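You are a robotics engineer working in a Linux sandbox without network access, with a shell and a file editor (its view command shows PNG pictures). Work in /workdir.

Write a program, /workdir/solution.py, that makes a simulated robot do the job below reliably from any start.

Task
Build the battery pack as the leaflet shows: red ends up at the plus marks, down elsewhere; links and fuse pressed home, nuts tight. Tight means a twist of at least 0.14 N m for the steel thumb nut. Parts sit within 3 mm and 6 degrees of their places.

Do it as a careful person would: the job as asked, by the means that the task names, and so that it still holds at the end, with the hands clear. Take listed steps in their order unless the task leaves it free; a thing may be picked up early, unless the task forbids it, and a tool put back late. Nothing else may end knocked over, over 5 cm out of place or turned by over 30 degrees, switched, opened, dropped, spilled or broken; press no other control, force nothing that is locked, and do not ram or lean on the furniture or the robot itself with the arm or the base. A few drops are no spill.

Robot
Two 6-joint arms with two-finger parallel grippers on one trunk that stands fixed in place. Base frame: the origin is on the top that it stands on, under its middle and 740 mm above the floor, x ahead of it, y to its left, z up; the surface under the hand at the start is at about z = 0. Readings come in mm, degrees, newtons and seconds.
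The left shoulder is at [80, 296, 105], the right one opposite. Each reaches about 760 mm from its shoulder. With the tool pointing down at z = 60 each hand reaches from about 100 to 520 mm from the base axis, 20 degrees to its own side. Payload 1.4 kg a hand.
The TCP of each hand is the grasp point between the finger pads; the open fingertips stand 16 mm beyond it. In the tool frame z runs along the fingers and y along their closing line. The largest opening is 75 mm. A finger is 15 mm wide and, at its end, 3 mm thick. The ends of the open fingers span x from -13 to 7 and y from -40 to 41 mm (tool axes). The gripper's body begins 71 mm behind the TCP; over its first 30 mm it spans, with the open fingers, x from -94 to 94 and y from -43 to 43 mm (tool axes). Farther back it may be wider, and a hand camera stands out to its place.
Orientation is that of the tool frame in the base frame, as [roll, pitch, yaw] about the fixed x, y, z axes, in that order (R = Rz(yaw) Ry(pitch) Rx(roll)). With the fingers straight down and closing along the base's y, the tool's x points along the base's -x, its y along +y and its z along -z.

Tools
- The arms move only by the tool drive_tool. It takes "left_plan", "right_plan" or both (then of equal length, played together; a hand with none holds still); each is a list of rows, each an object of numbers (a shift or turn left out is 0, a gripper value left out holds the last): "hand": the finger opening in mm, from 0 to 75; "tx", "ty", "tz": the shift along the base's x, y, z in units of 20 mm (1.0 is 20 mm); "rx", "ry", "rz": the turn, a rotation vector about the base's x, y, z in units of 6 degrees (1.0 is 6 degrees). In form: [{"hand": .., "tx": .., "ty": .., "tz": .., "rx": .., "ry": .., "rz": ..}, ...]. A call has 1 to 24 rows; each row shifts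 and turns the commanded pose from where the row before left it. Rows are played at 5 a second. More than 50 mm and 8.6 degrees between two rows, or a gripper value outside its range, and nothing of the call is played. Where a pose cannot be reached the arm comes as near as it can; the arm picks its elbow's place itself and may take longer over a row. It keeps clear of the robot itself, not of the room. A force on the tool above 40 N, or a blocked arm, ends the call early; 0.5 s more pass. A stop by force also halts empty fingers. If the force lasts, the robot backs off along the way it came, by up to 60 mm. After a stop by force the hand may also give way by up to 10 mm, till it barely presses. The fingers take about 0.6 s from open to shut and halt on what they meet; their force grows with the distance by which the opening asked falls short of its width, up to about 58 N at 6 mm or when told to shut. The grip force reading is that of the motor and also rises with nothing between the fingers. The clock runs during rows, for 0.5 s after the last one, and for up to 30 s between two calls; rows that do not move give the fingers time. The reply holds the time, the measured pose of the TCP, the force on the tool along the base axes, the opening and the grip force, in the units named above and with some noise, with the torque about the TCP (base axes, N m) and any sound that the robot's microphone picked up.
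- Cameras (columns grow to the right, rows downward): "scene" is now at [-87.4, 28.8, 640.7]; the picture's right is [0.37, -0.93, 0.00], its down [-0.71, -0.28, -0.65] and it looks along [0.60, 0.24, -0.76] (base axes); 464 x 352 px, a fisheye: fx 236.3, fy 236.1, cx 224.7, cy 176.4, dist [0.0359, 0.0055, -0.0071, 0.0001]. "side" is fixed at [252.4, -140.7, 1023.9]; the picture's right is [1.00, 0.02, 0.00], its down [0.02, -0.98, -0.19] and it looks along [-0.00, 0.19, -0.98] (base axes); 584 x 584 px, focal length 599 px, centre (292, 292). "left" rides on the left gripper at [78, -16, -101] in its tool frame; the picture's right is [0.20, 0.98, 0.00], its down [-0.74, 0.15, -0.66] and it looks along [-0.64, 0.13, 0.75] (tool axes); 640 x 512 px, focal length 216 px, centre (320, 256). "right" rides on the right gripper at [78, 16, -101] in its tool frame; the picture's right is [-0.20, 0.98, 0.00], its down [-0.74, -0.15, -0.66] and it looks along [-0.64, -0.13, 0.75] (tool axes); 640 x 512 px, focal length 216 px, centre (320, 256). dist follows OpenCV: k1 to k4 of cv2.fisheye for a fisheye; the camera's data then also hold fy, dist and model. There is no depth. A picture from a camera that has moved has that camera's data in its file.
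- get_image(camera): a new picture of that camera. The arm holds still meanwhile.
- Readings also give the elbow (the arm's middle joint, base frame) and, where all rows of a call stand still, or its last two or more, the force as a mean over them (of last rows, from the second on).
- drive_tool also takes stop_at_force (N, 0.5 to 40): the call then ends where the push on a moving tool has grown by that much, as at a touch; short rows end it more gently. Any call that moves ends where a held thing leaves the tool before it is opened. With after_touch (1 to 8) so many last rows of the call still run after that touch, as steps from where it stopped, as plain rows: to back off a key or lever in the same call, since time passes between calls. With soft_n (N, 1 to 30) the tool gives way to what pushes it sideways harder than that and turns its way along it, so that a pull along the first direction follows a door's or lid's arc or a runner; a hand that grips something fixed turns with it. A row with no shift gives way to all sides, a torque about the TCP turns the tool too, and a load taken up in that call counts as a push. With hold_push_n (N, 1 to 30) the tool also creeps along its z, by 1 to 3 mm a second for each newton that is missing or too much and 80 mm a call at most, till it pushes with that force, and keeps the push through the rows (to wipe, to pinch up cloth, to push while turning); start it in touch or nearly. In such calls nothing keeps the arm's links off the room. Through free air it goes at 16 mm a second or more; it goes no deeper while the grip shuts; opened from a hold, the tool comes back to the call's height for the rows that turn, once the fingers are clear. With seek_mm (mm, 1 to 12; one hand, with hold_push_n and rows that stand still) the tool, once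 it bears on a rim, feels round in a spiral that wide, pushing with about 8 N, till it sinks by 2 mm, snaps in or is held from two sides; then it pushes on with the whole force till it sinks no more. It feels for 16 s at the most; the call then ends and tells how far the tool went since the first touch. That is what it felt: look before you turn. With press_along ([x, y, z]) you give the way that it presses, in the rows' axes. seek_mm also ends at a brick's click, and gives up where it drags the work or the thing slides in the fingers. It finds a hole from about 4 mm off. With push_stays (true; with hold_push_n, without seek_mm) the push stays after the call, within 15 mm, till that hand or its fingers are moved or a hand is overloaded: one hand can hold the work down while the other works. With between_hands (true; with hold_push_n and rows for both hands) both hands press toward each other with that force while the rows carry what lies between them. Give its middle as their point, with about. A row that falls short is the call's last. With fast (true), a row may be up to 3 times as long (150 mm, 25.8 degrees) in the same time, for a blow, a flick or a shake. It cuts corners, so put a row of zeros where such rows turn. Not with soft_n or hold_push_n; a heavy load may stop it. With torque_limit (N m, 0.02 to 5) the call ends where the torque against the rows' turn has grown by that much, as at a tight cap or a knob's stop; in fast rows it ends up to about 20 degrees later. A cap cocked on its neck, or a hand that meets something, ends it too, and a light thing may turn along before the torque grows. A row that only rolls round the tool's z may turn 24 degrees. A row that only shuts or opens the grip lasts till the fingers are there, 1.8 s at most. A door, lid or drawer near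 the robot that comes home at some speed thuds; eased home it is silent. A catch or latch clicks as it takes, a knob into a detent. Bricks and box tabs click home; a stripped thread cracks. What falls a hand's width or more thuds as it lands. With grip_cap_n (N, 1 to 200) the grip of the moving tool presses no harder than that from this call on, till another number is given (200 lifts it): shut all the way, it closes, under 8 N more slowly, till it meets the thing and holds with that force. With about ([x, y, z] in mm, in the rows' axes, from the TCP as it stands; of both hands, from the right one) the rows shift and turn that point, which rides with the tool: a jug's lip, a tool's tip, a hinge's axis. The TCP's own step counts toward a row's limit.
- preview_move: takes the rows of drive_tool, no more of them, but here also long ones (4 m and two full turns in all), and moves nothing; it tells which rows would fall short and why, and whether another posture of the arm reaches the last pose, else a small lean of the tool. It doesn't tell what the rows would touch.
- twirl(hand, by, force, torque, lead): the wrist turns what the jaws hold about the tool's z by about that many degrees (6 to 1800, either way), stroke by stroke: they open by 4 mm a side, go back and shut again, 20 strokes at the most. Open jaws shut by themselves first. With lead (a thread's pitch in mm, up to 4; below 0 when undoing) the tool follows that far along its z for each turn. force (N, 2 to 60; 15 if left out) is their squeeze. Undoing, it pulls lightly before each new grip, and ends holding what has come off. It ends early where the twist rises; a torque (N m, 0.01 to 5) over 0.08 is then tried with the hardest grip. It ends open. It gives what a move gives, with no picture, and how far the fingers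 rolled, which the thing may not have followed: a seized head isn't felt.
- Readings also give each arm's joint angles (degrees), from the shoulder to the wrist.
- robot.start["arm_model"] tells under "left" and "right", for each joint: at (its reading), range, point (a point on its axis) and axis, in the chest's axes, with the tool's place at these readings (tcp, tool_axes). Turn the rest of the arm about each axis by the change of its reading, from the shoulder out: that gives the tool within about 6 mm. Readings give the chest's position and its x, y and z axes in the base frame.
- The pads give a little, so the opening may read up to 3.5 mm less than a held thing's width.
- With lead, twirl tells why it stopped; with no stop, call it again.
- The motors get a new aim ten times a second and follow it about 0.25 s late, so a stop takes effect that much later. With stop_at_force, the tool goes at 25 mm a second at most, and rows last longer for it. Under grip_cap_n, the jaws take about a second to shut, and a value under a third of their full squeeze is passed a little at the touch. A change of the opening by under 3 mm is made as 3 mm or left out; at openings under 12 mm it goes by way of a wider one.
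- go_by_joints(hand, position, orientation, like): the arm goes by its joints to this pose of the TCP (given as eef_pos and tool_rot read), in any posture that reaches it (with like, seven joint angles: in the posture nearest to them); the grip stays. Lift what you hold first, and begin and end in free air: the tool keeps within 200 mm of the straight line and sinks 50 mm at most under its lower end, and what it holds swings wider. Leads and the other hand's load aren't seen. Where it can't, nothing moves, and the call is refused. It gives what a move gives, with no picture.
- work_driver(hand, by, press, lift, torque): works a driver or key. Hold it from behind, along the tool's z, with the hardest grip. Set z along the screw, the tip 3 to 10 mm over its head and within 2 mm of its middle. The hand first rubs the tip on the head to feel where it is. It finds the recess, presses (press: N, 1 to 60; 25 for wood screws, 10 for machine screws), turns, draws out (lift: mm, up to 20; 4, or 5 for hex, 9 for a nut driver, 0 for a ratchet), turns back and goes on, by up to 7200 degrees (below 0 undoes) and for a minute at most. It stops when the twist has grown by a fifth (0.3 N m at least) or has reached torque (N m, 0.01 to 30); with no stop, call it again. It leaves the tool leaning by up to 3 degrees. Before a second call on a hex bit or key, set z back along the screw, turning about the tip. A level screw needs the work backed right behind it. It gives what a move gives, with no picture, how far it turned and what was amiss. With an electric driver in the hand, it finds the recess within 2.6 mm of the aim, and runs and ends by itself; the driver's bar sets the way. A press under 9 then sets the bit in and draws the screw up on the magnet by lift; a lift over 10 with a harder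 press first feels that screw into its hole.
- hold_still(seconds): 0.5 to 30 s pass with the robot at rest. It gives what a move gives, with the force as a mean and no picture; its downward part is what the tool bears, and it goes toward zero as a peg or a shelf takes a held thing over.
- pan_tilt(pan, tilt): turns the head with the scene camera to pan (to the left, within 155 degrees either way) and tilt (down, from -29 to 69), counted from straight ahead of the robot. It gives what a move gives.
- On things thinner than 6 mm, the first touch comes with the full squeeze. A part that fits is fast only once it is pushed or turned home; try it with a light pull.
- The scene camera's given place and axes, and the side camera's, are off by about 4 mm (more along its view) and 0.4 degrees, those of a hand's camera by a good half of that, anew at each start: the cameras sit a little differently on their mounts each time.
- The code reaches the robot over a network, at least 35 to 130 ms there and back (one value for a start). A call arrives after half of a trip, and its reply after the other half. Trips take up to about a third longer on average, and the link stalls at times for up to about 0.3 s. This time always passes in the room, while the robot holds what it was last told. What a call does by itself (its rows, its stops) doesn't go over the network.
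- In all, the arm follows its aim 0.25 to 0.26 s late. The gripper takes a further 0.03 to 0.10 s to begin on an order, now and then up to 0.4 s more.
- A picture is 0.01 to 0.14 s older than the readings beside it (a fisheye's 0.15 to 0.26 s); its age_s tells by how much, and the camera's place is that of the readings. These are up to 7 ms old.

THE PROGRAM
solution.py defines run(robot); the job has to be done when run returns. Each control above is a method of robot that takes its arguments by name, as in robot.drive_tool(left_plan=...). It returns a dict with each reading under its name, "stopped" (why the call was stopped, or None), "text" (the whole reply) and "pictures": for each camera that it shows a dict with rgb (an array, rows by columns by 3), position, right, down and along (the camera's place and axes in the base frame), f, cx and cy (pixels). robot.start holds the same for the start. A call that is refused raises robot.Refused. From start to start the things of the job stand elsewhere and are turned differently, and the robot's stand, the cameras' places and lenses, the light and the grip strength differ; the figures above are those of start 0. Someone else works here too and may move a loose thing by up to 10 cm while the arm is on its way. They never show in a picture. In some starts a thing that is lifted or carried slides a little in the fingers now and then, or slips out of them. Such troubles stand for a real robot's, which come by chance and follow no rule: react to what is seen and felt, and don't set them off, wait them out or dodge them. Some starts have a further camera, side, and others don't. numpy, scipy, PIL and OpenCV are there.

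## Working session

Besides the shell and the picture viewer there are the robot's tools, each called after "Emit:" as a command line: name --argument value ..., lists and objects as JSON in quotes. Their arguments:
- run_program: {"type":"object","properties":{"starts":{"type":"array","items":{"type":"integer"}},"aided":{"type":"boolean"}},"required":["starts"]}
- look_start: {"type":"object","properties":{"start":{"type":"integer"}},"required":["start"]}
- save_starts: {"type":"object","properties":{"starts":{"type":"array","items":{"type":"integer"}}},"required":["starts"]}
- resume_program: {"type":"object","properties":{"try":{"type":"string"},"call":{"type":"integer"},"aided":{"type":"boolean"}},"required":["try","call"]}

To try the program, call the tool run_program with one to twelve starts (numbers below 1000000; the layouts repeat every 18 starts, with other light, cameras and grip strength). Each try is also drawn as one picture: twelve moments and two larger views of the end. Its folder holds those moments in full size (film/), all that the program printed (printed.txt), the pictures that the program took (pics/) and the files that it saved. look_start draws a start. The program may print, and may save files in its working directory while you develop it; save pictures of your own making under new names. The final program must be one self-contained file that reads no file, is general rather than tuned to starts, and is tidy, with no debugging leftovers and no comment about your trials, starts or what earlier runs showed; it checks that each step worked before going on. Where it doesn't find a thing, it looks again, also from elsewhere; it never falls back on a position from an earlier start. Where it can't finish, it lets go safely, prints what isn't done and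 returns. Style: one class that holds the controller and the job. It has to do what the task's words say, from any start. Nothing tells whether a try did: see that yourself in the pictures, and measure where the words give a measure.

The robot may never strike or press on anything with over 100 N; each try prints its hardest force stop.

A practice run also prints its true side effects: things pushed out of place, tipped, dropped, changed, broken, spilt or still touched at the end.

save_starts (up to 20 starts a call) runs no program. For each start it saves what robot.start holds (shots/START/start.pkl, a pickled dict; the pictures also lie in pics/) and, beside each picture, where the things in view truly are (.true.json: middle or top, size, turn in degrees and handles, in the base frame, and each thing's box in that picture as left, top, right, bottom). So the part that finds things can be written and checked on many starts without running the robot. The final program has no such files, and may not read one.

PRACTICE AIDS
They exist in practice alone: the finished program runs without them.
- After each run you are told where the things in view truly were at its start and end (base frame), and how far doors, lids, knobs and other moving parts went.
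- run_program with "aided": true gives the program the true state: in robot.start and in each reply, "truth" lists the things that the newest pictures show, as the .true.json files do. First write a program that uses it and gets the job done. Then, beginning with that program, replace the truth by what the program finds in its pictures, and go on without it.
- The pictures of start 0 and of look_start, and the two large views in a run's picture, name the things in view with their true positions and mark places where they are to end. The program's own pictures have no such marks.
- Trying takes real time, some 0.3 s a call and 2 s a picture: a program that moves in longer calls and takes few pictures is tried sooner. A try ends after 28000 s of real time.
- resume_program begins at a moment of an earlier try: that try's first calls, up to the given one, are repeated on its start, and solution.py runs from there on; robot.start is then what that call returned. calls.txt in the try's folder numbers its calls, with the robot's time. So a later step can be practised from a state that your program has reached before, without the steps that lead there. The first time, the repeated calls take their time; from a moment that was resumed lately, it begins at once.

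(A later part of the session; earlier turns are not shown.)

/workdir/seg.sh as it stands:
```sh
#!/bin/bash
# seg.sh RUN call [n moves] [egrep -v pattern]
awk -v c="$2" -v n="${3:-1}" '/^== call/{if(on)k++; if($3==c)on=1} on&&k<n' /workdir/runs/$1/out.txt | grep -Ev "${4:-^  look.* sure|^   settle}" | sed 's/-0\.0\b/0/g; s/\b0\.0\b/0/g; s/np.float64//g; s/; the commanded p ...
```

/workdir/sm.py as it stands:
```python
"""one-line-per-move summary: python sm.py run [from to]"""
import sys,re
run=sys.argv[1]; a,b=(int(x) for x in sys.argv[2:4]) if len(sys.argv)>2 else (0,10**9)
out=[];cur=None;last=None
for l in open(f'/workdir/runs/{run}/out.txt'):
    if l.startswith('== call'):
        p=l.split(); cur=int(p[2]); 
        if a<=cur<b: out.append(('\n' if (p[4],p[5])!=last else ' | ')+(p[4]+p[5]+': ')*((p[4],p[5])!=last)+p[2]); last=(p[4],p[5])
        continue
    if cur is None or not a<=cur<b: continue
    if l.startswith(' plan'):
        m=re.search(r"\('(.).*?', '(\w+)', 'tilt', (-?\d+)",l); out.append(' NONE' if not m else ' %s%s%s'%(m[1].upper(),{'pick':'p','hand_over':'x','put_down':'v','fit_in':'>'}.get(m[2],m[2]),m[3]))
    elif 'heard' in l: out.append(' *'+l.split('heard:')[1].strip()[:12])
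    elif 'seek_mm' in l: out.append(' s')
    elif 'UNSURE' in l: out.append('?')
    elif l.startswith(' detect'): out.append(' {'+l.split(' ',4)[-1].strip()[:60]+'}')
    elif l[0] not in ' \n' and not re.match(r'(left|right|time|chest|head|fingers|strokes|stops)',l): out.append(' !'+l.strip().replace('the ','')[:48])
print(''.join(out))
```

```bash
cd /workdir && grep -n "== call" devlog.py devjob.py | head; for k in 74 98 99; do echo "=== $k"; python sm.py 030_start$k | tail -n 7 | cut -c1-1800; done
```

```text
devjob.py:14:        pickle.dump(state,open('ck/%d.pkl'%tap.n,'wb')); print('== call',tap.n,'t=%.0f'%tap.t,a[0],len(a[1]),'cpu %.0f'%time.process_time())
devjob.py:17:        print('== call',tap.n,'t=%.0f'%tap.t,goal.part.kind,0,'cpu %.0f'%time.process_time()); print(' FASTEN'); return o(self,goal)
=== 74
cell2: 401 Lp-10 | 421 Lx96 | 445 R>20
cell1: 462 Lp-10 | 485 Lx95 | 509 R>19
holder1: 546 Rp10 | 562 R>10
link4: 583 Rp10 | 601 Rx44 | 617 L>20 *snap
link3: 647 Rp-20 | 667 Rx-59 | 690 L>20 *snap
link2: 728 Rp-20 | 746 Rv-20 | 757 Lp0 | 773 Lx-42 | 799 R>11 *snap
link1: 820 Rp-26 !Trying anew: right hand missed link. {1s li[-225 -108 7]0.81} | 844 Rp-29 !Trying anew: right hand missed link. {3s} {4s} {7s} | 928? {4s} !Trying anew: a link had to be looked for again. | 974? {4s} !Trying anew: a link had to be looked for again. | 1020? {8s} !Trying anew: a link had to be looked for again. | 1068?? {6s} !Trying anew: a link had to be looked for again. | 1114 {7s} !Trying anew: a link had to be looked for again. | 1158? {3s} !Trying anew: a link had to be looked for again. | 1203? {4s} !Trying anew: a link had to be looked for again. | 1252? {5s} !Trying anew: a link had to be looked for again. | 1300? {5s} !Trying anew: a link had to be looked for again. | 1346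 {4s} !Trying anew: a link had to be looked for again. | 1393 {8s} !Trying anew: a link had to be looked for again. | 1438?? {13s} !Trying anew: a link had to be looked for again. | 1485? {5s} !Trying anew: a link had to be looked for again. | 1530? {6s} !Trying anew: a link had to be looked for again. | 1573 {15s} !Trying anew: a link had to be looked for again. | 1619? {5s} !Trying anew: a link had to be looked for again. !Not done: links; spacers; board; nuts; fuse.
=== 98
link2: 725 Rp0 | 739 Rv0 | 751 Rp0 | 772 Rx-41 | 793 L>10 *snap
link1: 816 Rp0 | 830 Rv0 | 840 Rp0 | 851 Rx-57 | 874 L>20 *snap
spacer2: 889 Lp20 | 901 L>20
spacer1: 919 Rp40????? | 933 Rv-30 | 948 Lp20 | 971 L>20
board1: 984 Lp20 | 1004 L>20
nut2: 1033 Rp40 | 1052 Rv40 | 1061 Lp10 | 1084 L>10
nut1: 1212 Lp0 | 1227 Lv0 | 1238 Rp50 | 1255 Rv-40 | 1271 Lp10 | 1298 L>10 !Trying anew: nut does not sit in its place. {1s} {10s}??? {12s} | 1409?? {9s} !Trying anew: a nut had to be looked for again. | 1454?? {11s} !Trying anew: a nut had to be looked for again. | 1501?? {11s} !Trying anew: a nut had to be looked for again. | 1548? {10s} !Trying anew: a nut had to be looked for again. | 1595??? {9s} !Trying anew: a nut had to be looked for again. | 1641? {10s} !Trying anew: a nut had to be looked for again. | 1685 {12s} !Trying anew: a nut had to be looked for again. | 1730?? {12s} !Trying anew: a nut had to be looked for again. | 1776? {10s} !Trying anew: a nut had to be looked for again. | 1822? {10s} !Trying anew: a nut had to be looked for again. | 1873? {11s} !Trying anew: a nut had to be looked for again. | 1921? {11s} !Trying anew: a nut had to be looked for again. | 1967? {10s} !Trying anew: a nut had to be looked for again. !Not done: nuts; fuse.
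=== 99
link1: 743 Rp-4 | 757 Rx-36 | 778 L>10 *snap
spacer2: 799 Rp20???? | 812 R>20
spacer1: 845 Rp45 | 867 R>45 s
board1: 883 Lp20 | 897 L>20
nut2: 913 Rp10 | 933 R>10
nut1: 1070 Rp20?? | 1089 Rv20 | 1097 Lp10 | 1114 L>10
fuse1: 1237 Lp20 | 1260 Lx-56 | 1285 R>20 *snap !The battery pack is built.
```

```bash
cd /workdir && cat devjob.py; W=190 ./seg.sh 030_start74 820 2 XXX | head -90
```

```text
"""dev instrumentation: logging, checkpoints (ck/N.pkl), view metadata (looks.pkl)"""
from devlog import *
import copy,json
def instrument(G,b,tap):
    np_=np; B=G['PackBuilder']; twist,inverse,apart=G['twist'],G['inverse'],G['apart']
    os.makedirs('ck',exist_ok=True); looks=open('looks.pkl','ab')
    f1=lambda a: '['+' '.join('%.1f'%x for x in np.ravel(a))+']'
    tilt=lambda T: int(round(np.degrees(np.arccos(np.clip(-T[2,2],-1,1)))*np.sign(-T[2,0]+1e-3)))
    def wrap(name,fn):
        orig=getattr(B,name); setattr(B,name,lambda self,*a,**k: fn(orig,self,*a,**k))
    st=dict(depth=0)
    def advance(o,self,*a):
        state={k:v for k,v in vars(self).items() if k not in('robot','relays','reply')}
        pickle.dump(state,open('ck/%d.pkl'%tap.n,'wb')); print('== call',tap.n,'t=%.0f'%tap.t,a[0],len(a[1]),'cpu %.0f'%time.process_time())
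        return o(self,*a)
    def fasten(o,self,goal):
        print('== call',tap.n,'t=%.0f'%tap.t,goal.part.kind,0,'cpu %.0f'%time.process_time()); print(' FASTEN'); return o(self,goal)
    def follow(o,self,hand,postures,*a,**k):
        r=o(self,hand,postures,*a,**k); d=apart(self.arms[hand].read,G['chain'](hand,postures[-1])[0])[0]
        if r=='held back' or d>12 and not r: print('   LAG %.0f'%d,r)
        return r
    def plan(o,self,parts,goals,*a,**k):
        t=time.process_time(); m=o(self,parts,goals,*a,**k)
        print(' plan %.1fs'%(time.process_time()-t),None if m is None else (m.hand,m.act.__name__,'tilt',tilt(m.tool),f1(m.tool[:3,3]),'cost %.1f'%m.cost,hasattr(m,'grip') and 'w%.0f'%m.grip.width+' awkward'*bool(np.any(getattr(m.grip,'off',0))))); return m
    def look(o,self,hand):
        before=self.tool(hand); v=o(self,hand); v.pic=tap.npic
        m=copy.copy(v); m.image=None; m.n=tap.n; ids={id(f):k for k,f in G['SHAPES'].items()}
        m.own=[]; part=self.arms[hand].part; m.held=part and (part.kind,part.in_hand); m.parts=[(p.kind,p.frame) for p in self.parts if p.hand is None]; m.other=(self.tool(G['OTHER'][hand]),self.arms[G['OTHER'][hand]].width)
        pickle.dump(m,looks); looks.flush()
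        if self.surveyed: print('  look',tap.npic,hand[0],'sure' if v.sure else 'UNSURE','%.2f/%d'%st['reg'],f1(twist(inverse(before)@v.tool)),'tcp',f1(v.tool[:3,3]))
        return v
    reg=G['register']
    def register(*a):
        f=reg(*a); st['reg']=(f.score,f.count); return f
    G['register']=register
    al=G['align']
    def align(*a):
        f=al(*a); st['al']=f; return f
    G['align']=align
    ov=G['overlap']
    def overlap(*a):
        f=ov(*a); st['ov']=f; return f
    G['overlap']=overlap
    rf=G['refit']
    def refit(*a):
        f=rf(*a); st['al']=f; st['ov']=2*f.merit-f.score; return f
    G['refit']=refit
    NAMES=dict(cell='lithium',holder='holder',link='link',spacer='spacer',board='board',nut='nut',fuse='fuse')
    from util import origin
    org=np.array(origin(int(os.getcwd().split('start')[-1])%18))
    def err(part,frame):
        T=[t for t in (tap.last.get('truth') or []) if NAMES[part.kind] in t['name'] and 'centre' in t]
        if not T: return ''
        d=G['apply'](frame,G['middle_of'](part.form))-(np.array([t['centre'] for t in T])-org); k=np.linalg.norm(d,axis=1).argmin()
        return 'ERR '+f1(d[k]) if np.linalg.norm(d[k])<25 else ''
    tag=lambda f: 'e%.2f/%d o%.2f%s%s'%(f.score,f.count,st['ov'],' FAR'*bool(f.far),' BAD'*(not f.good))
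    def standing(o,self,part,frame,views):
        f=o(self,part,frame,views); print('   standing',len(views),'right'*bool(f.right)+'WRONG'*bool(f.wrong),part.kind,tag(f),f1(f.frame[:3,3]-frame[:3,3]),'%.1fdeg'%apart(frame,f.frame)[1],err(part,frame)); return f
    def sight(o,self,part,view,*a,**k):
        old=part.frame; r=o(self,part,view,*a,**k); f=st['al']
        print('   sight',part.kind,'OK' if r is not None else 'NO',tag(f),'moved',f1(f.frame[:3,3]-old[:3,3]),'%.1fdeg'%apart(old,f.frame)[1],err(part,part.frame)); return r
    def follow_load(o,self,hand,views,*a,**k):
        part=self.arms[hand].part; old=part.in_hand; r=o(self,hand,views,*a,**k); f=st['al']; P=G['pose'](G['PAD_MIDDLE']); W=self.tool(hand)@part.in_hand
        print('   load'+'2'*(len(views)>1),tag(f),'slip',f1(twist(inverse(P)@part.in_hand@inverse(old)@P)),'w%.1f'%self.arms[hand].width,'at',f1(W[:3,3]),'z',f1(W[:2,2]*57.3),'yaw %.1f'%np.degrees(np.arctan2(W[1,0],W[0,0])),err(part,W)); return r
    def tighten(o,self,hand,frame):
        r=o(self,hand,frame); print('   tight',r)
        if str(int(os.getcwd().split('start')[-1])) in json.load(open('/workdir/mix.json')).get('ramp',[]):
            for k in range(14):
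                self.note(tap.drive_tool(**{hand+'_plan':[{'rz':-.4},{},{}]})); print('   ramp',k,self.reply[hand+'_torque'],self.reply[hand+'_ft_force'],self.reply[hand+'_tool_rot'][2])
        return r
    def roll(o,self,hand,frame,tool,rolls,*a,**k):
        R=self.tool(hand); r=o(self,hand,frame,tool,rolls,*a,**k)
        if k: print('   roll',len(rolls) and (rolls[0],rolls[-1]),k,'by %.0f'%G['angles'](self.tool(hand)[:3,:3]@R[:3,:3].T)[2],self.reply[hand+'_torque'],r)
        return r
    def settle(o,self,hand,tool,*a,**k):
        n=tap.n; e0=self.tool(hand)[:3,3]-tool[:3,3]; r=o(self,hand,tool,*a,**k)
        if tap.n>n: print('   settle',tap.n-n,f1(e0),'->',f1(self.tool(hand)[:3,3]-tool[:3,3]),'%.1fdeg'%apart(self.tool(hand),tool)[1])
        return r
    def drive(o,self,hand,rows,**k):
        t=tap.t; p=self.tool(hand)[:3,3]; r=o(self,hand,rows,**k)
        if k and 'torque_limit' not in k or (len(rows)<3 and 'hand' in rows[0]): print('   drive',tap.n,{a:b for a,b in k.items() if a!='press_along'},rows[0].get('hand'),'%.1fs'%(tap.t-t),'went',f1(self.tool(hand)[:3,3]-p),'F',f1(self.reply[hand+'_ft_force']),'w%.1f'%self.arms[hand].width,'g%.0f'%self.reply[hand+'_finger_force'])
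        return r
    def detect(o,self,views,kinds):
        n=len(self.parts); t=time.process_time(); o(self,views,kinds)
        print(' detect %d views %.0fs'%(len(views),time.process_time()-t),' '.join('%s%s%.2f%s'%(p.kind[:2],f1(p.frame[:3,3].round()).replace('.0',''),p.score,'' if p.flat else 't') for p in self.parts[n:]))
    for n,f in list(locals().items()):
        if n in('advance','plan','look','sight','follow_load','settle','drive','detect','standing','tighten','roll','fasten','follow'): wrap(n,f)
def job(G,robot,tweak=None):
    b=G['PackBuilder'].__new__(G['PackBuilder'])
    if robot.start['time']>1:
        path=open('/workdir/resume.txt').read().strip(); vars(b).update(pickle.load(open(path,'rb'))); b.robot=robot; b.relays={}; b.note(robot.start)
        robot.n=int(os.path.basename(path)[:-4]); robot.t=robot.start['time']
        for p in b.parts: p.form=G['SHAPES'][p.kind]
        b.misses=getattr(b,'misses',[])
        for s in b.stages:
            for g in s.goals: g.tries=getattr(g,'tries',0)
        instrument(G,b,robot)
    else:
        b.__init__(robot); instrument(G,b,robot); b.prepare()
    if tweak: tweak(b)
    b.assemble()
== call 820 t=1112 link 1 cpu 175
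plan 2.0s ('right', 'pick', 'tilt', -26, '[-227.2 -94.5 18.0]', 'cost 8.3', 'w48 awkward')
look 250 r sure 0.93/274 [-0.2 -0.4 0.6 0 -0.2 0.2] tcp [-226.9 -91.4 52.6]
sight link OK e0.92/89 o0.94 moved [0.3 0.1 0] 0.1deg ERR [0.1 0.5 -0.6]
settle 3 [0.1 3.0 2.7] -> [-0.8 -0.7 -0.8] 0.3deg
settle 1 [-0.8 -0.7 17.2] -> [0.8 0.4 1.4] 0.6deg
look 251 r sure 0.94/256 [0.9 1.0 0.3 0.2 0.1 -0.2] tcp [-227.6 -94.1 33.5]
sight link OK e0.92/93 o0.93 moved [-0.3 0.1 0] 0.3deg ERR [-0.1 0.5 -0.6]
settle 3 [-0.3 0.2 15.5] -> [0.2 -0.4 -0.6] 0.1deg
look 252 r sure 0.89/228 [-0.3 -1.0 0.1 0 -0.1 0.3] tcp [-226.1 -95.1 17.1]
sight link OK e0.92/98 o0.93 moved [0 -0.2 0] 0.0deg ERR [-0.1 0.4 -0.6]
settle 2 [1.1 -0.6 -0.9] -> [0.3 -0.2 -0.3] 0.3deg
drive 835 {} 0 1.5s went [-0.6 0.1 -0.2] F [0.6 1.2 -0.4] w31.9 g57
drive 836 {} 56.6 1.0s went [-0.2 0.3 0.1] F [0.4 1.0 0] w56.8 g0
Trying anew: the right hand missed the link.
look 253 r sure 0.80/190 [0.4 0.4 -0.1 0 -0.1 0.2] tcp [-205.0 -71.0 48.4]
look 254 r sure 0.90/177 [-0.3 0.3 0.3 0.2 -0.1 -0.2] tcp [-209.9 -63.6 44.5]
look 255 r sure 0.90/317 [1.1 0.5 0.4 -0.1 0 0] tcp [-201.3 -94.7 54.8]
standing 3 WRONG link e0.13/48 o0.05 BAD [0 0 -0.2] 0.1deg 
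detect 3 views 1s li[-225 -108 7]0.81
== call 844 t=1147 link 1 cpu 180
plan 2.3s ('right', 'pick', 'tilt', -29, '[-222.8 -98.5 17.6]', 'cost 10.7', 'w48 awkward')
look 256 r sure 0.97/217 [0.3 0 0.4 0.2 -0.1 0] tcp [-222.6 -99.3 48.4]
sight link OK e0.92/84 o0.94 moved [0.2 0.1 0] 0.1deg ERR [0 0.1 -0.5]
settle 1 [0.1 -0.8 16.8] -> [0.3 -0.2 1.8] 0.5deg
look 257 r sure 0.96/229 [0 0.1 -0.4 0 -0.1 0.1] tcp [-222.3 -98.4 33.7]
sight link OK e0.91/83 o0.96 moved [-0.1 0.1 0] 0.1deg ERR [-0.1 0.2 -0.5]
settle 1 [0.4 0 16.1] -> [0.1 -0.6 -0.6] 0.4deg
look 258 r sure 0.91/233 [-0.1 -0.4 -0.3 0 -0.1 0] tcp [-222.2 -99.0 17.2]
sight link OK e0.92/84 o0.94 moved [-0.2 -0.1 0] 0.2deg ERR [-0.3 0 -0.5]
settle 2 [0.7 -0.6 -0.4] -> [0.1 -0.4 -0.1] 0.1deg
drive 853 {} 0 1.0s went [-0.1 0.2 0.8] F [1.7 3.2 -0.4] w31.9 g57
drive 854 {} 56.6 1.0s went [0.7 0.2 0] F [-0.1 3.4 -0.5] w56.8 g0
Trying anew: the right hand missed the link.
look 259 r sure 0.81/192 [0.4 0.1 -0.1 -0.1 0 0.3] tcp [-203.1 -75.4 49.5]
look 260 r sure 0.89/188 [-0.6 -0.3 0.6 0.1 -0.1 -0.1] tcp [-206.9 -67.4 43.6]
look 261 r sure 0.92/321 [0.4 0 0.5 -0.1 0.1 0.1] tcp [-196.4 -98.7 54.6]
standing 3 WRONG link e0.09/45 o0.02 BAD [0 0 -0.1] 0.0deg 
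detect 3 views 3s 
look 262 l sure 0.90/447 [-0.4 0.3 0.8 0.1 0 -0.1] tcp [-153.5 -17.5 109.2]
look 263 l sure 0.87/359 [-0.6 -0.3 0.4 0 0 -0.2] tcp [-181.5 -63.0 104.6]
look 264 r sure 0.82/457 [0.6 0.1 -0.1 -0.1 0.1 0] tcp [-174.6 -77.9 159.6]
look 265 r sure 0.93/382 [-0.2 -0.8 0.1 0.1 0.1 0.2] tcp [-171.2 -32.8 114.9]
look 266 r sure 0.93/446 [0.3 -0.1 0.1 -0.1 0.1 0] tcp [-198.7 -73.2 141.6]
look 267 r sure 0.94/398 [0.4 -0.4 0.4 0.1 -0.1 -0.1] tcp [-118.2 -124.0 129.4]
look 268 r sure 0.95/353 [-0.6 0 -0.2 0 0.2 0.1] tcp [-115.5 18.7 105.3]
look 269 r sure 0.87/482 [-0.9 -0.3 0.1 0 0 -0.1] tcp [-29.6 -179.5 106.8]
detect 11 views 4s 
look 270 l sure 0.89/435 [-1.0 0.1 0.7 0 -0.1 -0.1] tcp [-83.9 225.5 125.8]
look 271 l sure 0.90/544 [-0.6 -0.7 0.8 0 -0.1 0] tcp [-117.3 84.6 115.5]
look 272 l sure 0.92/582 [0.7 0.8 0 -0.1 0.2 -0.1] tcp [-92.0 -8.6 110.7]
look 273 l sure 0.86/379 [0.7 -0.1 0.5 0.1 0.1 -0.2] tcp [-49.8 174.5 103.9]
look 274 l sure 0.88/105 [-0.3 -0.1 0.3 -0.1 0.2 -0.1] tcp [22.1 331.5 117.8]
look 275 l sure 0.79/339 [0.6 0.6 0.6 -0.2 0.1 -0.3] tcp [47.9 281.0 109.9]
look 276 l sure 0.77/258 [0.2 -0.3 0.5 0.1 0.2 -0.1] tcp [55.4 246.6 133.8]
look 277 l sure 0.83/348 [-1.2 0.4 0.3 -0.1 0 0.1] tcp [61.1 -3.9 132.8]
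look 278 r sure 0.89/131 [0.8 -0.2 0.1 0.1 0.1 -0.2] tcp [-21.0 -332.1 120.0]
look 279 r sure 0.94/242 [0.2 0.2 -0.3 0 0 0.2] tcp [92.3 -288.5 114.5]
look 280 r sure 0.79/359 [1.3 -0.3 -1.0 -0.1 0 -0.1] tcp [103.9 73.7 110.7]
look 281 r sure 0.85/145 [-0.4 0.4 0.5 0.1 0 0.1] tcp [-165.6 199.8 120.1]
look 282 r sure 0.90/394 [-0.3 0.2 0.1 -0.1 -0.1 0.2] tcp [-155.4 -39.6 109.1]
look 283 r sure 0.86/180 [1.1 -0.1 -0.4 0.1 0 0.1] tcp [-249.8 -75.3 109.6]
look 284 r sure 0.84/440 [-0.2 0.1 0 -0.1 0 0] tcp [-35.0 -147.0 111.4]
look 285 r sure 0.86/274 [0.2 -0.5 -0.4 0 0 0.1] tcp [-53.8 -289.7 117.4]
look 286 r sure 0.81/80 [-0.3 0.2 0.2 0.1 0.1 0] tcp [-105.4 -379.3 111.3]
look 287 r sure 0.79/335 [-0.5 0.3 -0.6 0.1 0 -0.2] tcp [112.8 -199.1 118.3]
look 288 r sure 0.87/117 [0.6 -0.8 -0.4 0.1 0 0] tcp [136.6 -389.7 111.9]
look 289 r sure 0.86/298 [-0.5 0.1 0.3 -0.1 -0.1 0.1] tcp [36.5 -170.5 114.9]
detect 31 views 7s 
```

```bash
cd /workdir && cat src/c2_find.py
```

```text
# ---------------------------------------------------------------- finding parts

WORK_LOW, WORK_HIGH = np.array([-390.0, -560, 0]), np.array([300.0, 580, 125])
LEVELS = (0.0, PLATE_TOP, 18.0, 22.0)
SIDEWAYS, UPSIDE_DOWN, UPRIGHT = spin(x=90), spin(x=180), np.eye(4)
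LEANING = [spin(x=52), spin(x=130), spin(y=28) @ SIDEWAYS, spin(y=-28) @ SIDEWAYS]
# Poses in which a part fills nearly the same room.
TWINS = {"link": [shift(z=5) @ spin(x=angle) @ shift(z=-5) for angle in (90, 180, 270)],
         "fuse": [shift(z=11.1) @ UPSIDE_DOWN], "board": [spin(z=180)]}


def looks(paint, anchor, size, rests, slack):
    """How a kind is searched for: the paint, place and size of a telling blob, and its ways to lie.

    A part that seems within slack degrees of lying flat is also tried flat.
    """
    return SimpleNamespace(paint=paint, anchor=np.array(anchor, float), size=size, rests=rests, slack=slack)


LOOKS = {"holder": looks("white", (0, 0, 6), (35, 150), [UPRIGHT], 8),
         "board": looks("green", (0, 0, 2), (20, 120), [UPRIGHT, spin(y=25), spin(y=-25)], 8),
         "cell": looks("red", (0, 0, 60), (5, 26), [UPRIGHT, SIDEWAYS, UPSIDE_DOWN], 15),
         "link": looks("orange", (0, 0, 4), (9, 45), [SIDEWAYS, UPSIDE_DOWN, UPRIGHT] + LEANING, 15),
         "fuse": looks("fuse", (0, 0, 4), (6, 24), [SIDEWAYS, UPSIDE_DOWN] + LEANING, 20),
         "spacer": looks("black", (0, 0, 7), (7, 20), [UPRIGHT, SIDEWAYS], 25),
         "nut": looks("steel", (0, 0, 9), (7, 26), [UPRIGHT, SIDEWAYS, UPSIDE_DOWN], 20)}


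def middle_of(form):
    return (form.least + form.most) / 2


def ways_to_lie(kind, step):
    upright_rod = [SHAPES[kind].round.all() and abs(rest[2, 2]) > 0.99 for rest in LOOKS[kind].rests]
    return np.array([spin(z=heading) @ rest for rest, any_heading in zip(LOOKS[kind].rests, upright_rod)
                     for heading in ([0] if any_heading else range(0, 360, step))])


def paint_map(view):
    """The paint of each pixel; the view also gets the slope of its brightness."""
    if not hasattr(view, "paints"):
        colours = view.image / view.gain.astype(np.float32)
        view.paints = classify(colours)
        level = cv2.GaussianBlur(np.log(colours[..., 0] + colours[..., 1] + 30), (0, 0), 0.9)
        view.slope = np.dstack(np.gradient(level)[::-1])
    return view.paints


def corners(solid):
    if not solid.round:
        return np.array(list(itertools.product(*zip(solid.low, solid.high))))
    ring = np.exp(2j * np.pi * np.arange(10) / 10) * (solid.high[0] - solid.low[0]) / 1.92
    middle = (solid.low + solid.high) / 2
    return np.vstack([np.c_[middle[0] + ring.real, middle[1] + ring.imag, np.full(10, z)]
                      for z in (solid.low[2], solid.high[2])])


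def known_map(view, bodies, paint):
    """Where the bodies cover the view: their range in each pixel, and the pixels that may have this paint."""
    reach, explained = np.full(view.image.shape[:2], 1e5, np.float32), np.zeros(view.image.shape[:2], np.uint8)
    kin = {"black": ("black", "pit", "shade", "hand", "fins", "white", "green"), "white": ("white", "paper"),
           "steel": tuple(PAINT), "red": ("red", "orange"), "orange": ("red", "orange")}.get(paint, (paint,))
    eye, drawn = view.frame[:3, 3], []
    for form, frame in bodies:
        for solid in form.solids:
            points = apply(frame, corners(solid))
            if ((points - eye) @ view.frame[:3, 2]).min() > 8:
                hull = cv2.convexHull(np.round(pixels(view, points)).astype(np.int32))
                drawn.append((np.linalg.norm(points.mean(0) - eye), hull, solid.paint))
    for distance, hull, own in sorted(drawn, key=lambda entry: -entry[0]):
        cv2.fillConvexPoly(reach, hull, float(distance))
        if own in kin:
            cv2.fillConvexPoly(explained, hull, 1)
    return reach, cv2.dilate(explained, np.ones((5, 5) if paint == "steel" else (3, 3))) > 0


def steel_map(view):
    """Pixels that may show steel: grey ones on the mat and uneven ones on the smooth plate."""
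    places = np.dstack(np.meshgrid(*map(np.arange, view.image.shape[1::-1])))
    plate, inner, outer = FIXTURE[0], True, False
    for height in (0, PLATE_TOP):
        off = (np.abs(on_level(view, places, height) - middle_of(plate)) - (plate.most - plate.least) / 2)[..., :2].max(2)
        inner, outer = (off < -3) & inner | (height == 0), (off < 2.5) | outer
    grey = np.isin(paint_map(view), [CODE["plate"], CODE["white"]])
    return grey & np.where(inner, np.linalg.norm(view.slope, axis=2) > 0.028, ~outer)


def evidence(view, bodies, paint):
    """The blobs of a paint that no known body explains, as a map and as a list of centres and sizes."""
    reach, explained = known_map(view, bodies + view.own, paint)
    mask = ((steel_map(view) if paint == "steel" else paint_map(view) == CODE[paint]) & ~explained).astype(np.uint8)
    if paint in ("steel", "green", "white"):
        mask = cv2.morphologyEx(mask, cv2.MORPH_CLOSE, np.ones((7, 7)))
    outlines = [line for line in cv2.findContours(mask, cv2.RETR_EXTERNAL, cv2.CHAIN_APPROX_SIMPLE)[0]
                if cv2.contourArea(line) > 4]
    filled = cv2.drawContours(np.zeros_like(mask), outlines, -1, 1, cv2.FILLED)
    moments = [cv2.moments(line) for line in outlines]
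    return SimpleNamespace(view=view, reach=reach, explained=explained, gaps={},
                           depth=cv2.distanceTransform(filled, cv2.DIST_L2, 3),
                           blobs=[(m["m10"] / m["m00"], m["m01"] / m["m00"], m["m00"] ** 0.5 + 1) for m in moments])


def lookup(proof, points):
    """Rows and columns of world points in a view, and whether the view should show them."""
    view = proof.view
    at = pixels(view, points)
    shown = in_picture(view, at, 1)
    column, row = np.moveaxis(np.where(shown[..., None], np.round(at), 0).astype(int), -1, 0)
    return row, column, shown & (proof.reach[row, column] > np.linalg.norm(points - view.frame[:3, 3], axis=-1) - 6)


def seeds(kind, proofs, free):
    """Places, best first, at which the rays through a kind's blobs meet in several views."""
    heights, lines, (least, most) = np.arange(2.0, WORK_HIGH[2], 2), [], LOOKS[kind].size
    for proof in proofs:
        view = proof.view
        for x, y, size in proof.blobs:
            line = on_level(view, np.tile((x, y), (len(heights), 1)), heights)
            depth = (line - view.frame[:3, 3]) @ view.frame[:3, 2]
            fits = (size * depth > least * view.f) & (size * depth < 1.4 * most * view.f)
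            fits &= ((line > WORK_LOW) & (line < WORK_HIGH)).all(1)
            if kind == "nut":
                fits &= (heights < 36) | (heights > SHOULDER + 8) & (np.abs(line[:, :2]) < (35, 85)).all(1)
            if fits.any():
                lines.append(np.where(fits[:, None], line, 1e4))
    if not lines:
        return
    lines = np.array(lines)
    votes, hits, chances = np.zeros((3,) + lines.shape[:2])
    for proof in proofs:
        row, column, shown = lookup(proof, lines)
        depth = proof.depth[row, column]
        weight = shown * np.minimum(1, 250 / np.linalg.norm(lines - proof.view.frame[:3, 3], axis=2)) ** 3
        hits, chances = hits + shown * (depth > 0), chances + weight
        votes += weight * np.where(depth > 0, 1 + 0.08 * np.minimum(depth, 6), np.where(proof.explained[row, column], 0, -0.7))
    votes = np.where((hits >= 2) & (lines[..., 0] < 5e3), votes / (chances + 1), -9)
    best, found = votes.argmax(1), []
    for k in np.argsort(-votes.max(1)):
        point = lines[k, best[k]]
        if votes[k, best[k]] > 0.15 and all(np.linalg.norm(point - other) > 0.45 * most for other in found) and free(point):
            found.append(point)
            yield point


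@functools.lru_cache(maxsize=None)
def probes(kind):
    """Points just under the skin of a kind, for each paint by which it is known."""
    form, found = SHAPES[kind], {}
    inset = form.points - np.clip(form.points - ((form.low + form.high) / 2)[form.owner], -0.5, 0.5)
    for paint in {form.paint[0], *np.intersect1d(form.paint, VIVID)}:
        points = inset[(form.paint[form.owner] == paint) & form.bulky[form.owner]]
        found[paint] = points[np.random.default_rng(0).permutation(len(points))[:48 if paint == form.paint[0] else 12]]
    return found


def agreement(kind, proofs, frames, reach):
    """For each pose of a part, how near to its paints (within about reach mm) the views show it: 0 to 1.

    Of two poses that lie within the paint, the one that fills more of it counts for more.
    """
    merits, area = [], 0.0
    for paint, points in probes(kind).items():
        points, main = apply(frames, points), paint == SHAPES[kind].paint[0]
        for proof in proofs:
            view = proof.view
            if paint not in proof.gaps:
                alike = np.isin(view.paints, list(probes(kind)) if main else paint)
                proof.gaps[paint] = cv2.distanceTransform((~alike).astype(np.uint8), cv2.DIST_L2, 3)
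            row, column, shown = lookup(proof, points)
            way = frames[0, :3, 3] - view.frame[:3, 3]
            gap = proof.gaps[paint][row, column] * np.linalg.norm(way) / view.f
            merits.append(np.where(shown, 1 / (1 + gap / reach), 0.65))
            if main:
                across = (points - points.mean(1, keepdims=True)) @ axes(way, (1, 0.1, 0))[:, :2]
                area = area + np.sqrt(1 + np.abs(np.linalg.det(across.transpose(0, 2, 1) @ across)))
    return np.hstack(merits).mean(1) * (area / area.max()) ** (0 if SHAPES[kind].round.all() else 0.25)


def set_down(form, frame, count=1):
    """The pose raised or lowered so that the part stands on the nearest levels of the workplace."""
    lowest = apply(frame, form.points)[:, 2].min() - 0.15
    return [moved(frame, (0, 0, level - lowest)) for level in sorted(LEVELS, key=lambda level: abs(level - lowest))[:count]]


def poses_by_paint(kind, seed, proofs, flat, random):
    """Likely poses of a coloured part: its ways to lie at the seed are jostled, and the best live on."""
    form = SHAPES[kind]
    middle, size = pose(middle_of(form)), np.max(form.most - form.least)
    frames = pose(seed) @ ways_to_lie(kind, 15) @ pose(-LOOKS[kind].anchor)
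    if flat:
        frames = np.array([low for frame in frames if np.abs(frame[2, :3]).max() > 0.99 for low in set_down(form, frame, 2)])
    frames = frames @ middle
    spread = np.array([2 + 0.15 * size, 2 + 0.15 * size, 0, 0, 0, 8] if flat else [2 + 0.1 * size] * 2 + [3, 8, 8, 8])
    for scale, survivors in zip(np.geomspace(1, 0.1, 9), (36, 24, 16, 12, 10, 8, 8, 6, 6)):
        count = 800 // len(frames) + 1
        moves = scale * spread * random.normal(size=(count, 6)) * (random.random((count, 6)) < 0.6)
        moves[0] = 0
        tries = np.repeat(frames[:, None], count, 1)
        tries[..., :3, :3] = Rotation.from_rotvec(moves[:, 3:], degrees=True).as_matrix() @ tries[..., :3, :3]
        tries[..., :3, 3] += moves[:, :3]
        merit = agreement(kind, proofs, tries.reshape(-1, 4, 4) @ inverse(middle), 0.5 + 0.05 * scale * size)
        merit, kept = merit.reshape(len(frames), -1), []
        for k in np.argsort(-merit.max(1)):
            frame = tries[k, merit[k].argmax()]
            alike = [abs(frame[2, 3] - other[2, 3]) < 3.5 and apart(frame, other)[1] < 22 for other in kept]
            if len(kept) < survivors and not any(alike) and merit[k].max() > merit.max() - 0.3 * scale - 0.08:
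                kept.append(frame)
        frames = np.array(kept)
    return list(frames @ inverse(middle)) if merit.max() > 0.45 else []


def poses_by_edges(kind, seed, views, others):
    """Likely poses of a steel part: where, lying flat near the seed, its edges meet most contrast."""
    form, steps, found = SHAPES[kind], grid((7.5, 11), (7.5, 11), 0), []
    floor = PLATE_TOP if distance_to(FIXTURE[0], np.array([[seed[0], seed[1], 8.0]]))[0] < 0 else 0.0
    below = seed[2] - trace(others, seed, -UP[None])[0][0]
    for level, way in itertools.product([floor] * int(seed[2] < 40) + [below] * int(below > 21), ways_to_lie(kind, 24)):
        frame = pose(seed) @ way @ pose(-LOOKS[kind].anchor)
        frame, contrast = moved(frame, (level + 0.15 - apply(frame, form.points)[:, 2].min()) * UP), []
        for view in views:
            edges = seen_edges(view, [(form, frame)], others)
            if len(edges.points):
                slope = sample(view.slope, pixels(view, edges.points + steps[:, None]))
                contrast.append(np.minimum(np.abs((slope * edges.normal).sum(2)), 0.07))
        if contrast:
            merit = np.hstack(contrast).mean(1)
            found.append((merit.max(), moved(frame, steps[merit.argmax()])))
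    return [frame for merit, frame in sorted(found, key=lambda entry: -entry[0])[:3] if merit > 0.02]


def overlap(kind, frame, views, others):
    """How well the part's paints and those in the views cover each other: 0 to 1."""
    form = SHAPES[kind]
    counts = {paint: np.zeros(2) for paint in probes(kind)}
    for view in views:
        at = pixels(view, apply(frame, form.points))
        margin = 0.12 * np.ptp(at, axis=0).max() + 1
        low, high = np.maximum(at.min(0) - margin, 0), np.minimum(at.max(0) + margin, np.array(view.image.shape[1::-1]) - 1)
        if (high - low).min() < 3:
            continue
        step = int(np.sqrt(np.prod(high - low) / 1500)) + 1
        places = np.dstack(np.meshgrid(*[np.arange(int(a), int(b), step) for a, b in zip(low, high)])).reshape(-1, 2)
        _, due, which = trace([(form, frame)] + others + view.own, view.frame[:3, 3], rays_of(view, places))
        seen, weight = paint_map(view)[places[:, 1], places[:, 0]], min(1, 500 / len(places))
        for paint in counts:
            steel = paint == CODE["steel"]
            own, shown = (which == 0) & (due == paint), np.isin(seen, [CODE["plate"], CODE["white"]] if steel else paint)
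            stray = shown & (due != paint) & (due == CODE["mat"] if steel else PALETTE[due].sum(1) > 200)
            counts[paint] += weight * np.array([(own & shown).sum(), own.sum() + 0.5 * stray.sum()])
    return np.mean([hit / (total + 3) for hit, total in counts.values()])


def views_of(point, radius, views, bodies, count):
    """The views that best show a ball about a point: near, whole, unhidden and from different sides."""
    ranked, ball = [], point + radius * np.vstack([np.zeros(3), np.eye(3)[:2], -np.eye(3)[:2]])
    for view in views:
        ways = ball - view.frame[:3, 3]
        ranges, inside = np.linalg.norm(ways, axis=1), in_picture(view, pixels(view, ball), 5)
        if inside[0]:
            shown = inside & (trace(bodies + view.own, view.frame[:3, 3], unit(ways))[0] > ranges - 12 - radius / 2)
            cost = (ways[0] @ view.frame[:3, 2] + 2 * ranges[0]) * (3 - 2 * shown.mean() + 0.3 * (not view.sure))
            ranked += [[cost, unit(ways[0]), view]] * bool(shown.any())
    chosen = []
    while ranked and len(chosen) < count:
        _, way, view = ranked.pop(int(np.argmin([entry[0] for entry in ranked])))
        chosen.append(view)
        for entry in ranked:
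            entry[0] *= 1 + 0.6 * np.exp(-np.sum((entry[1] - way) ** 2) / 0.3 ** 2)
    return chosen


def level_doubt(frame, across, height, tilt, heading):
    """Covariance, in a body's own axes, of doubts that are given in the world's."""
    return carry_cover(doubt(across, across, height, tilt, tilt, heading), pose(rotation=frame[:3, :3]))


def laid_flat(kind, frame):
    """The pose made level, if the part is near to resting on a level surface; else None."""
    form = SHAPES[kind]
    for rest in LOOKS[kind].rests:
        up = rest[2, :3] * (np.sign(rest[2, :3] @ frame[2, :3]) if abs(rest[2, 2]) < 0.01 or kind == "spacer" else 1)
        if form.round.all() and abs(rest[2, 2]) < 0.01:
            up = unit(frame[2, :3] * (1, 1, 0))
        if np.abs(rest[2, :3]).max() > 0.99 and up @ frame[2, :3] > np.cos(np.radians(LOOKS[kind].slack)):
            middle, lean = apply(frame, middle_of(form)), np.cross(frame[:3, :3] @ up, UP)
            level = pose(middle, turn(unit(lean) * np.degrees(np.arcsin(np.linalg.norm(lean))))) @ pose(-middle) @ frame
            flat = set_down(form, level)[0]
            return flat if apart(flat, level)[0] < 5 else None
    return None


def fit_resting(kind, frame, views, others, spans, flat):
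    """Fits a part that lies about to the views: flat on a level, or else in any pose."""
    form = SHAPES[kind]
    cover = level_doubt(frame, 4, 0.15, 0.15, 8) if flat else doubt(4, 8)
    found = align(views, [(form, frame)], others, frame, cover, spans)
    found.flat, found.overlap = flat, overlap(kind, found.frame, views, others)
    found.merit = (found.score + found.overlap) / 2 + (0.03 if flat else -0.08 * (kind == "spacer"))
    return found


def likely_pose(kind, frame, cover, views, others, random):
    """The pose, within about this doubt, at which the views best show a part."""
    def scatter(count):
        return random.multivariate_normal(np.zeros(6), cover, count) * random.uniform(0.2, 2, (count, 1))

    if kind in ("nut", "spacer"):
        return best_shift(views[0], [(SHAPES[kind], frame)], others, frame, scatter(500) / 2, 1.5)
    screens = [body for body in others if body[0] is not TABLE and body[0] is not FIXTURE[0]]
    proofs = [evidence(view, screens, LOOKS[kind].paint) for view in views]
    for steps in (scatter(900), scatter(150) / 5):
        tries = frame @ untwist(steps)
        frame = tries[agreement(kind, proofs, tries, 1.0).argmax()]
    return frame


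def refit(kind, frame, doubts, views, others, random, guesses=()):
    """Fits a part to views within the first doubt.

    If it clearly fits better within one of the later, wider doubts, near one of the guessed poses or as one
    of its twins, that fit is taken. Steel is hardly known by its colour, so for a nut the edges count most.
    """
    def fit_from(middle, cover, start, handicap):
        spans = (4, 3, 2, 2) if start is None else (7, 5, 4, 3, 2, 2)
        fit = align(views, [(SHAPES[kind], middle)], others, middle, cover, spans, start, 12)
        paint = overlap(kind, fit.frame, views, others)
        fit.merit, fit.far = np.average([fit.score, paint], weights=(4 if kind == "nut" else 1, 1)), handicap > 0
        fit.good = fit.count >= 12 + 18 * (handicap > 0.08) and fit.score > 0.15 and fit.merit > max(0.37, 3.5 * handicap)
        fit.good = fit.good or fit.count > 200 and fit.score > 0.32 + handicap
        fit.absent, fit.rank = fit.count >= 35 and fit.merit < 0.24, fit.merit + fit.good - handicap
        return fit

    fits = [fit_from(frame, doubts[0], None, 0)]
    for cover, handicap, enough in zip(doubts[1:], (0.08, 0.16), (0.9, 0.55)):
        if max(fit.merit for fit in fits) < enough:
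            fits.append(fit_from(frame, cover, likely_pose(kind, frame, cover, views, others, random), handicap))
    if fits[0].merit < 0.75:
        fits += [fit_from(guess, doubts[1] / 8, None, 0.08) for guess in guesses]
    best = max(fits[:2] + [fit for fit in fits[2:] if fit.good], key=lambda fit: fit.rank)
    twins = [fit_from(best.frame @ twin, doubt(0.7, 2), None, 0.12) for twin in TWINS.get(kind, []) if best.merit < 0.8]
    enough = best.merit + (0.25 if kind == "fuse" else 0.12)
    return max([best] + [fit for fit in twins if fit.good and fit.merit > enough], key=lambda fit: fit.merit)


def best_fit(kind, frames, views, others, spans, allowed):
    """The best of the fits from these poses, each also tried flat; None if there is none."""
    form, fits = SHAPES[kind], []
    for frame in frames:
        fits.append(fit_resting(kind, frame, views, others, spans, False))
        flat = laid_flat(kind, frame if np.abs(frame[2, :3]).max() > 0.9999 else fits[-1].frame)
        if flat is not None:
            fits.append(fit_resting(kind, flat, views, others, spans[1:], True))
    fits = [fit for fit in fits if fit.count > 25 and fit.overlap > 0.33 and allowed(apply(fit.frame, middle_of(form)))
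            and -2.5 < clearance(apply(fit.frame, form.points)[None], np.zeros(len(form.points)), others)[0] < 9]
    return max(fits, key=lambda fit: fit.merit, default=None)


def search(kind, views, bodies, others, free, misgiving, wanted, random):
    """Up to so many parts of a kind, beside the known bodies, that the views show.

    free tells where a part can be, and misgiving how much less a fit counts there.
    """
    proofs, form, found = [evidence(view, bodies, LOOKS[kind].paint) for view in views], SHAPES[kind], []

    def vacant(point):
        return free(point) and all(distance_to(form, apply(inverse(fit.frame), [point]))[0] > 3 for fit in found)

    for seed in itertools.islice(seeds(kind, proofs, vacant), wanted + 10):
        known = others + [(form, fit.frame) for fit in found]
        best = views_of(seed, min(35, np.max(form.most - form.least) / 2), views, known, 4)
        if len(best) < 2:
            continue
        near, fit = [proof for proof in proofs if id(proof.view) in map(id, best)], None
        if kind == "nut":
            fit = best_fit(kind, poses_by_edges(kind, seed, best[:3], known), best, known, (3, 2, 2), vacant)
        for flat in (True, False):
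            if kind != "nut" and (fit is None or fit.merit < 0.85):
                frames = poses_by_paint(kind, seed, near, flat, random)
                frames = sorted(frames, key=lambda frame: -overlap(kind, frame, best[:3], known))[:2]
                frames += [frame @ twin for frame in frames[:1] for twin in TWINS.get(kind, [])]
                other = best_fit(kind, frames, best, known, (5, 4, 3, 2, 2), vacant)
                fit = other if fit is None or other is not None and other.merit > fit.merit else fit
        if fit is not None and fit.merit > {"nut": 0.66, "spacer": 0.55}.get(kind, 0.45):
            fit.misgiving = misgiving(apply(fit.frame, middle_of(form))) + 0.11 * (kind == "spacer" and not fit.flat)
            fit.merit -= fit.misgiving
            found.append(fit)
        if sum(fit.merit > 0.7 for fit in found) >= wanted:
            break
    return sorted(found, key=lambda fit: -fit.merit)[:wanted]


def plus_marks(views, bodies):
    """For each seat, whether the views show a red plus mark beside it."""
    marks = np.array([(np.sign(x) * MARK_X, y, BASE_TOP + 0.1) for x, y in SEATS])
    points, votes = (marks[:, None] + grid((2.6, 2), (2.6, 2), 0)).reshape(-1, 3), 0.0
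    for view in views:
        at, ways = pixels(view, points), points - view.frame[:3, 3]
        ranges, colours = np.linalg.norm(ways, axis=1), sample(view.image, at) / view.gain
        shown = in_picture(view, at) & (trace(bodies + view.own, view.frame[:3, 3], unit(ways))[0] > ranges - 2)
        votes = votes + view.sure * shown * (0.8 * colours[:, 0] - colours[:, 1]) / ranges ** 2
    return list(votes.reshape(len(SEATS), -1).sum(1) > 0)


def leaflet_in(views):
    """The pose of the leaflet's stand, from the line where its paper meets the mat; None if unseen."""
    x, y = np.meshgrid(np.arange(136.0, 216, 2), np.arange(-300.0, 301, 10))
    points, paper = np.stack([x, y, 0 * x], -1), np.zeros(x.shape)
    for view in views:
        at = pixels(view, points)
        shown = in_picture(view, at)
        seen = paint_map(view)[tuple(np.where(shown[..., None], np.round(at), 0).astype(int)[..., ::-1].transpose(2, 0, 1))]
        paper += shown * (np.isin(seen, [CODE["white"], CODE["plate"]]) * 1.0 - (seen == CODE["mat"]))
    paper = np.clip(paper, -2, 2)
    tries = [(foot, slope, middle) for foot in range(142, 205, 2) for slope in np.linspace(-0.12, 0.12, 17)
             for middle in range(-80, 81, 10)]
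    merit = [(paper * (np.abs(y - middle) < 210) * (x > foot - slope * (y - middle))).sum() for foot, slope, middle in tries]
    foot, slope, middle = tries[int(np.argmax(merit))]
    return shift(foot - 1, middle) @ spin(z=np.degrees(slope)) @ spin(y=14) if max(merit) > 300 else None
```

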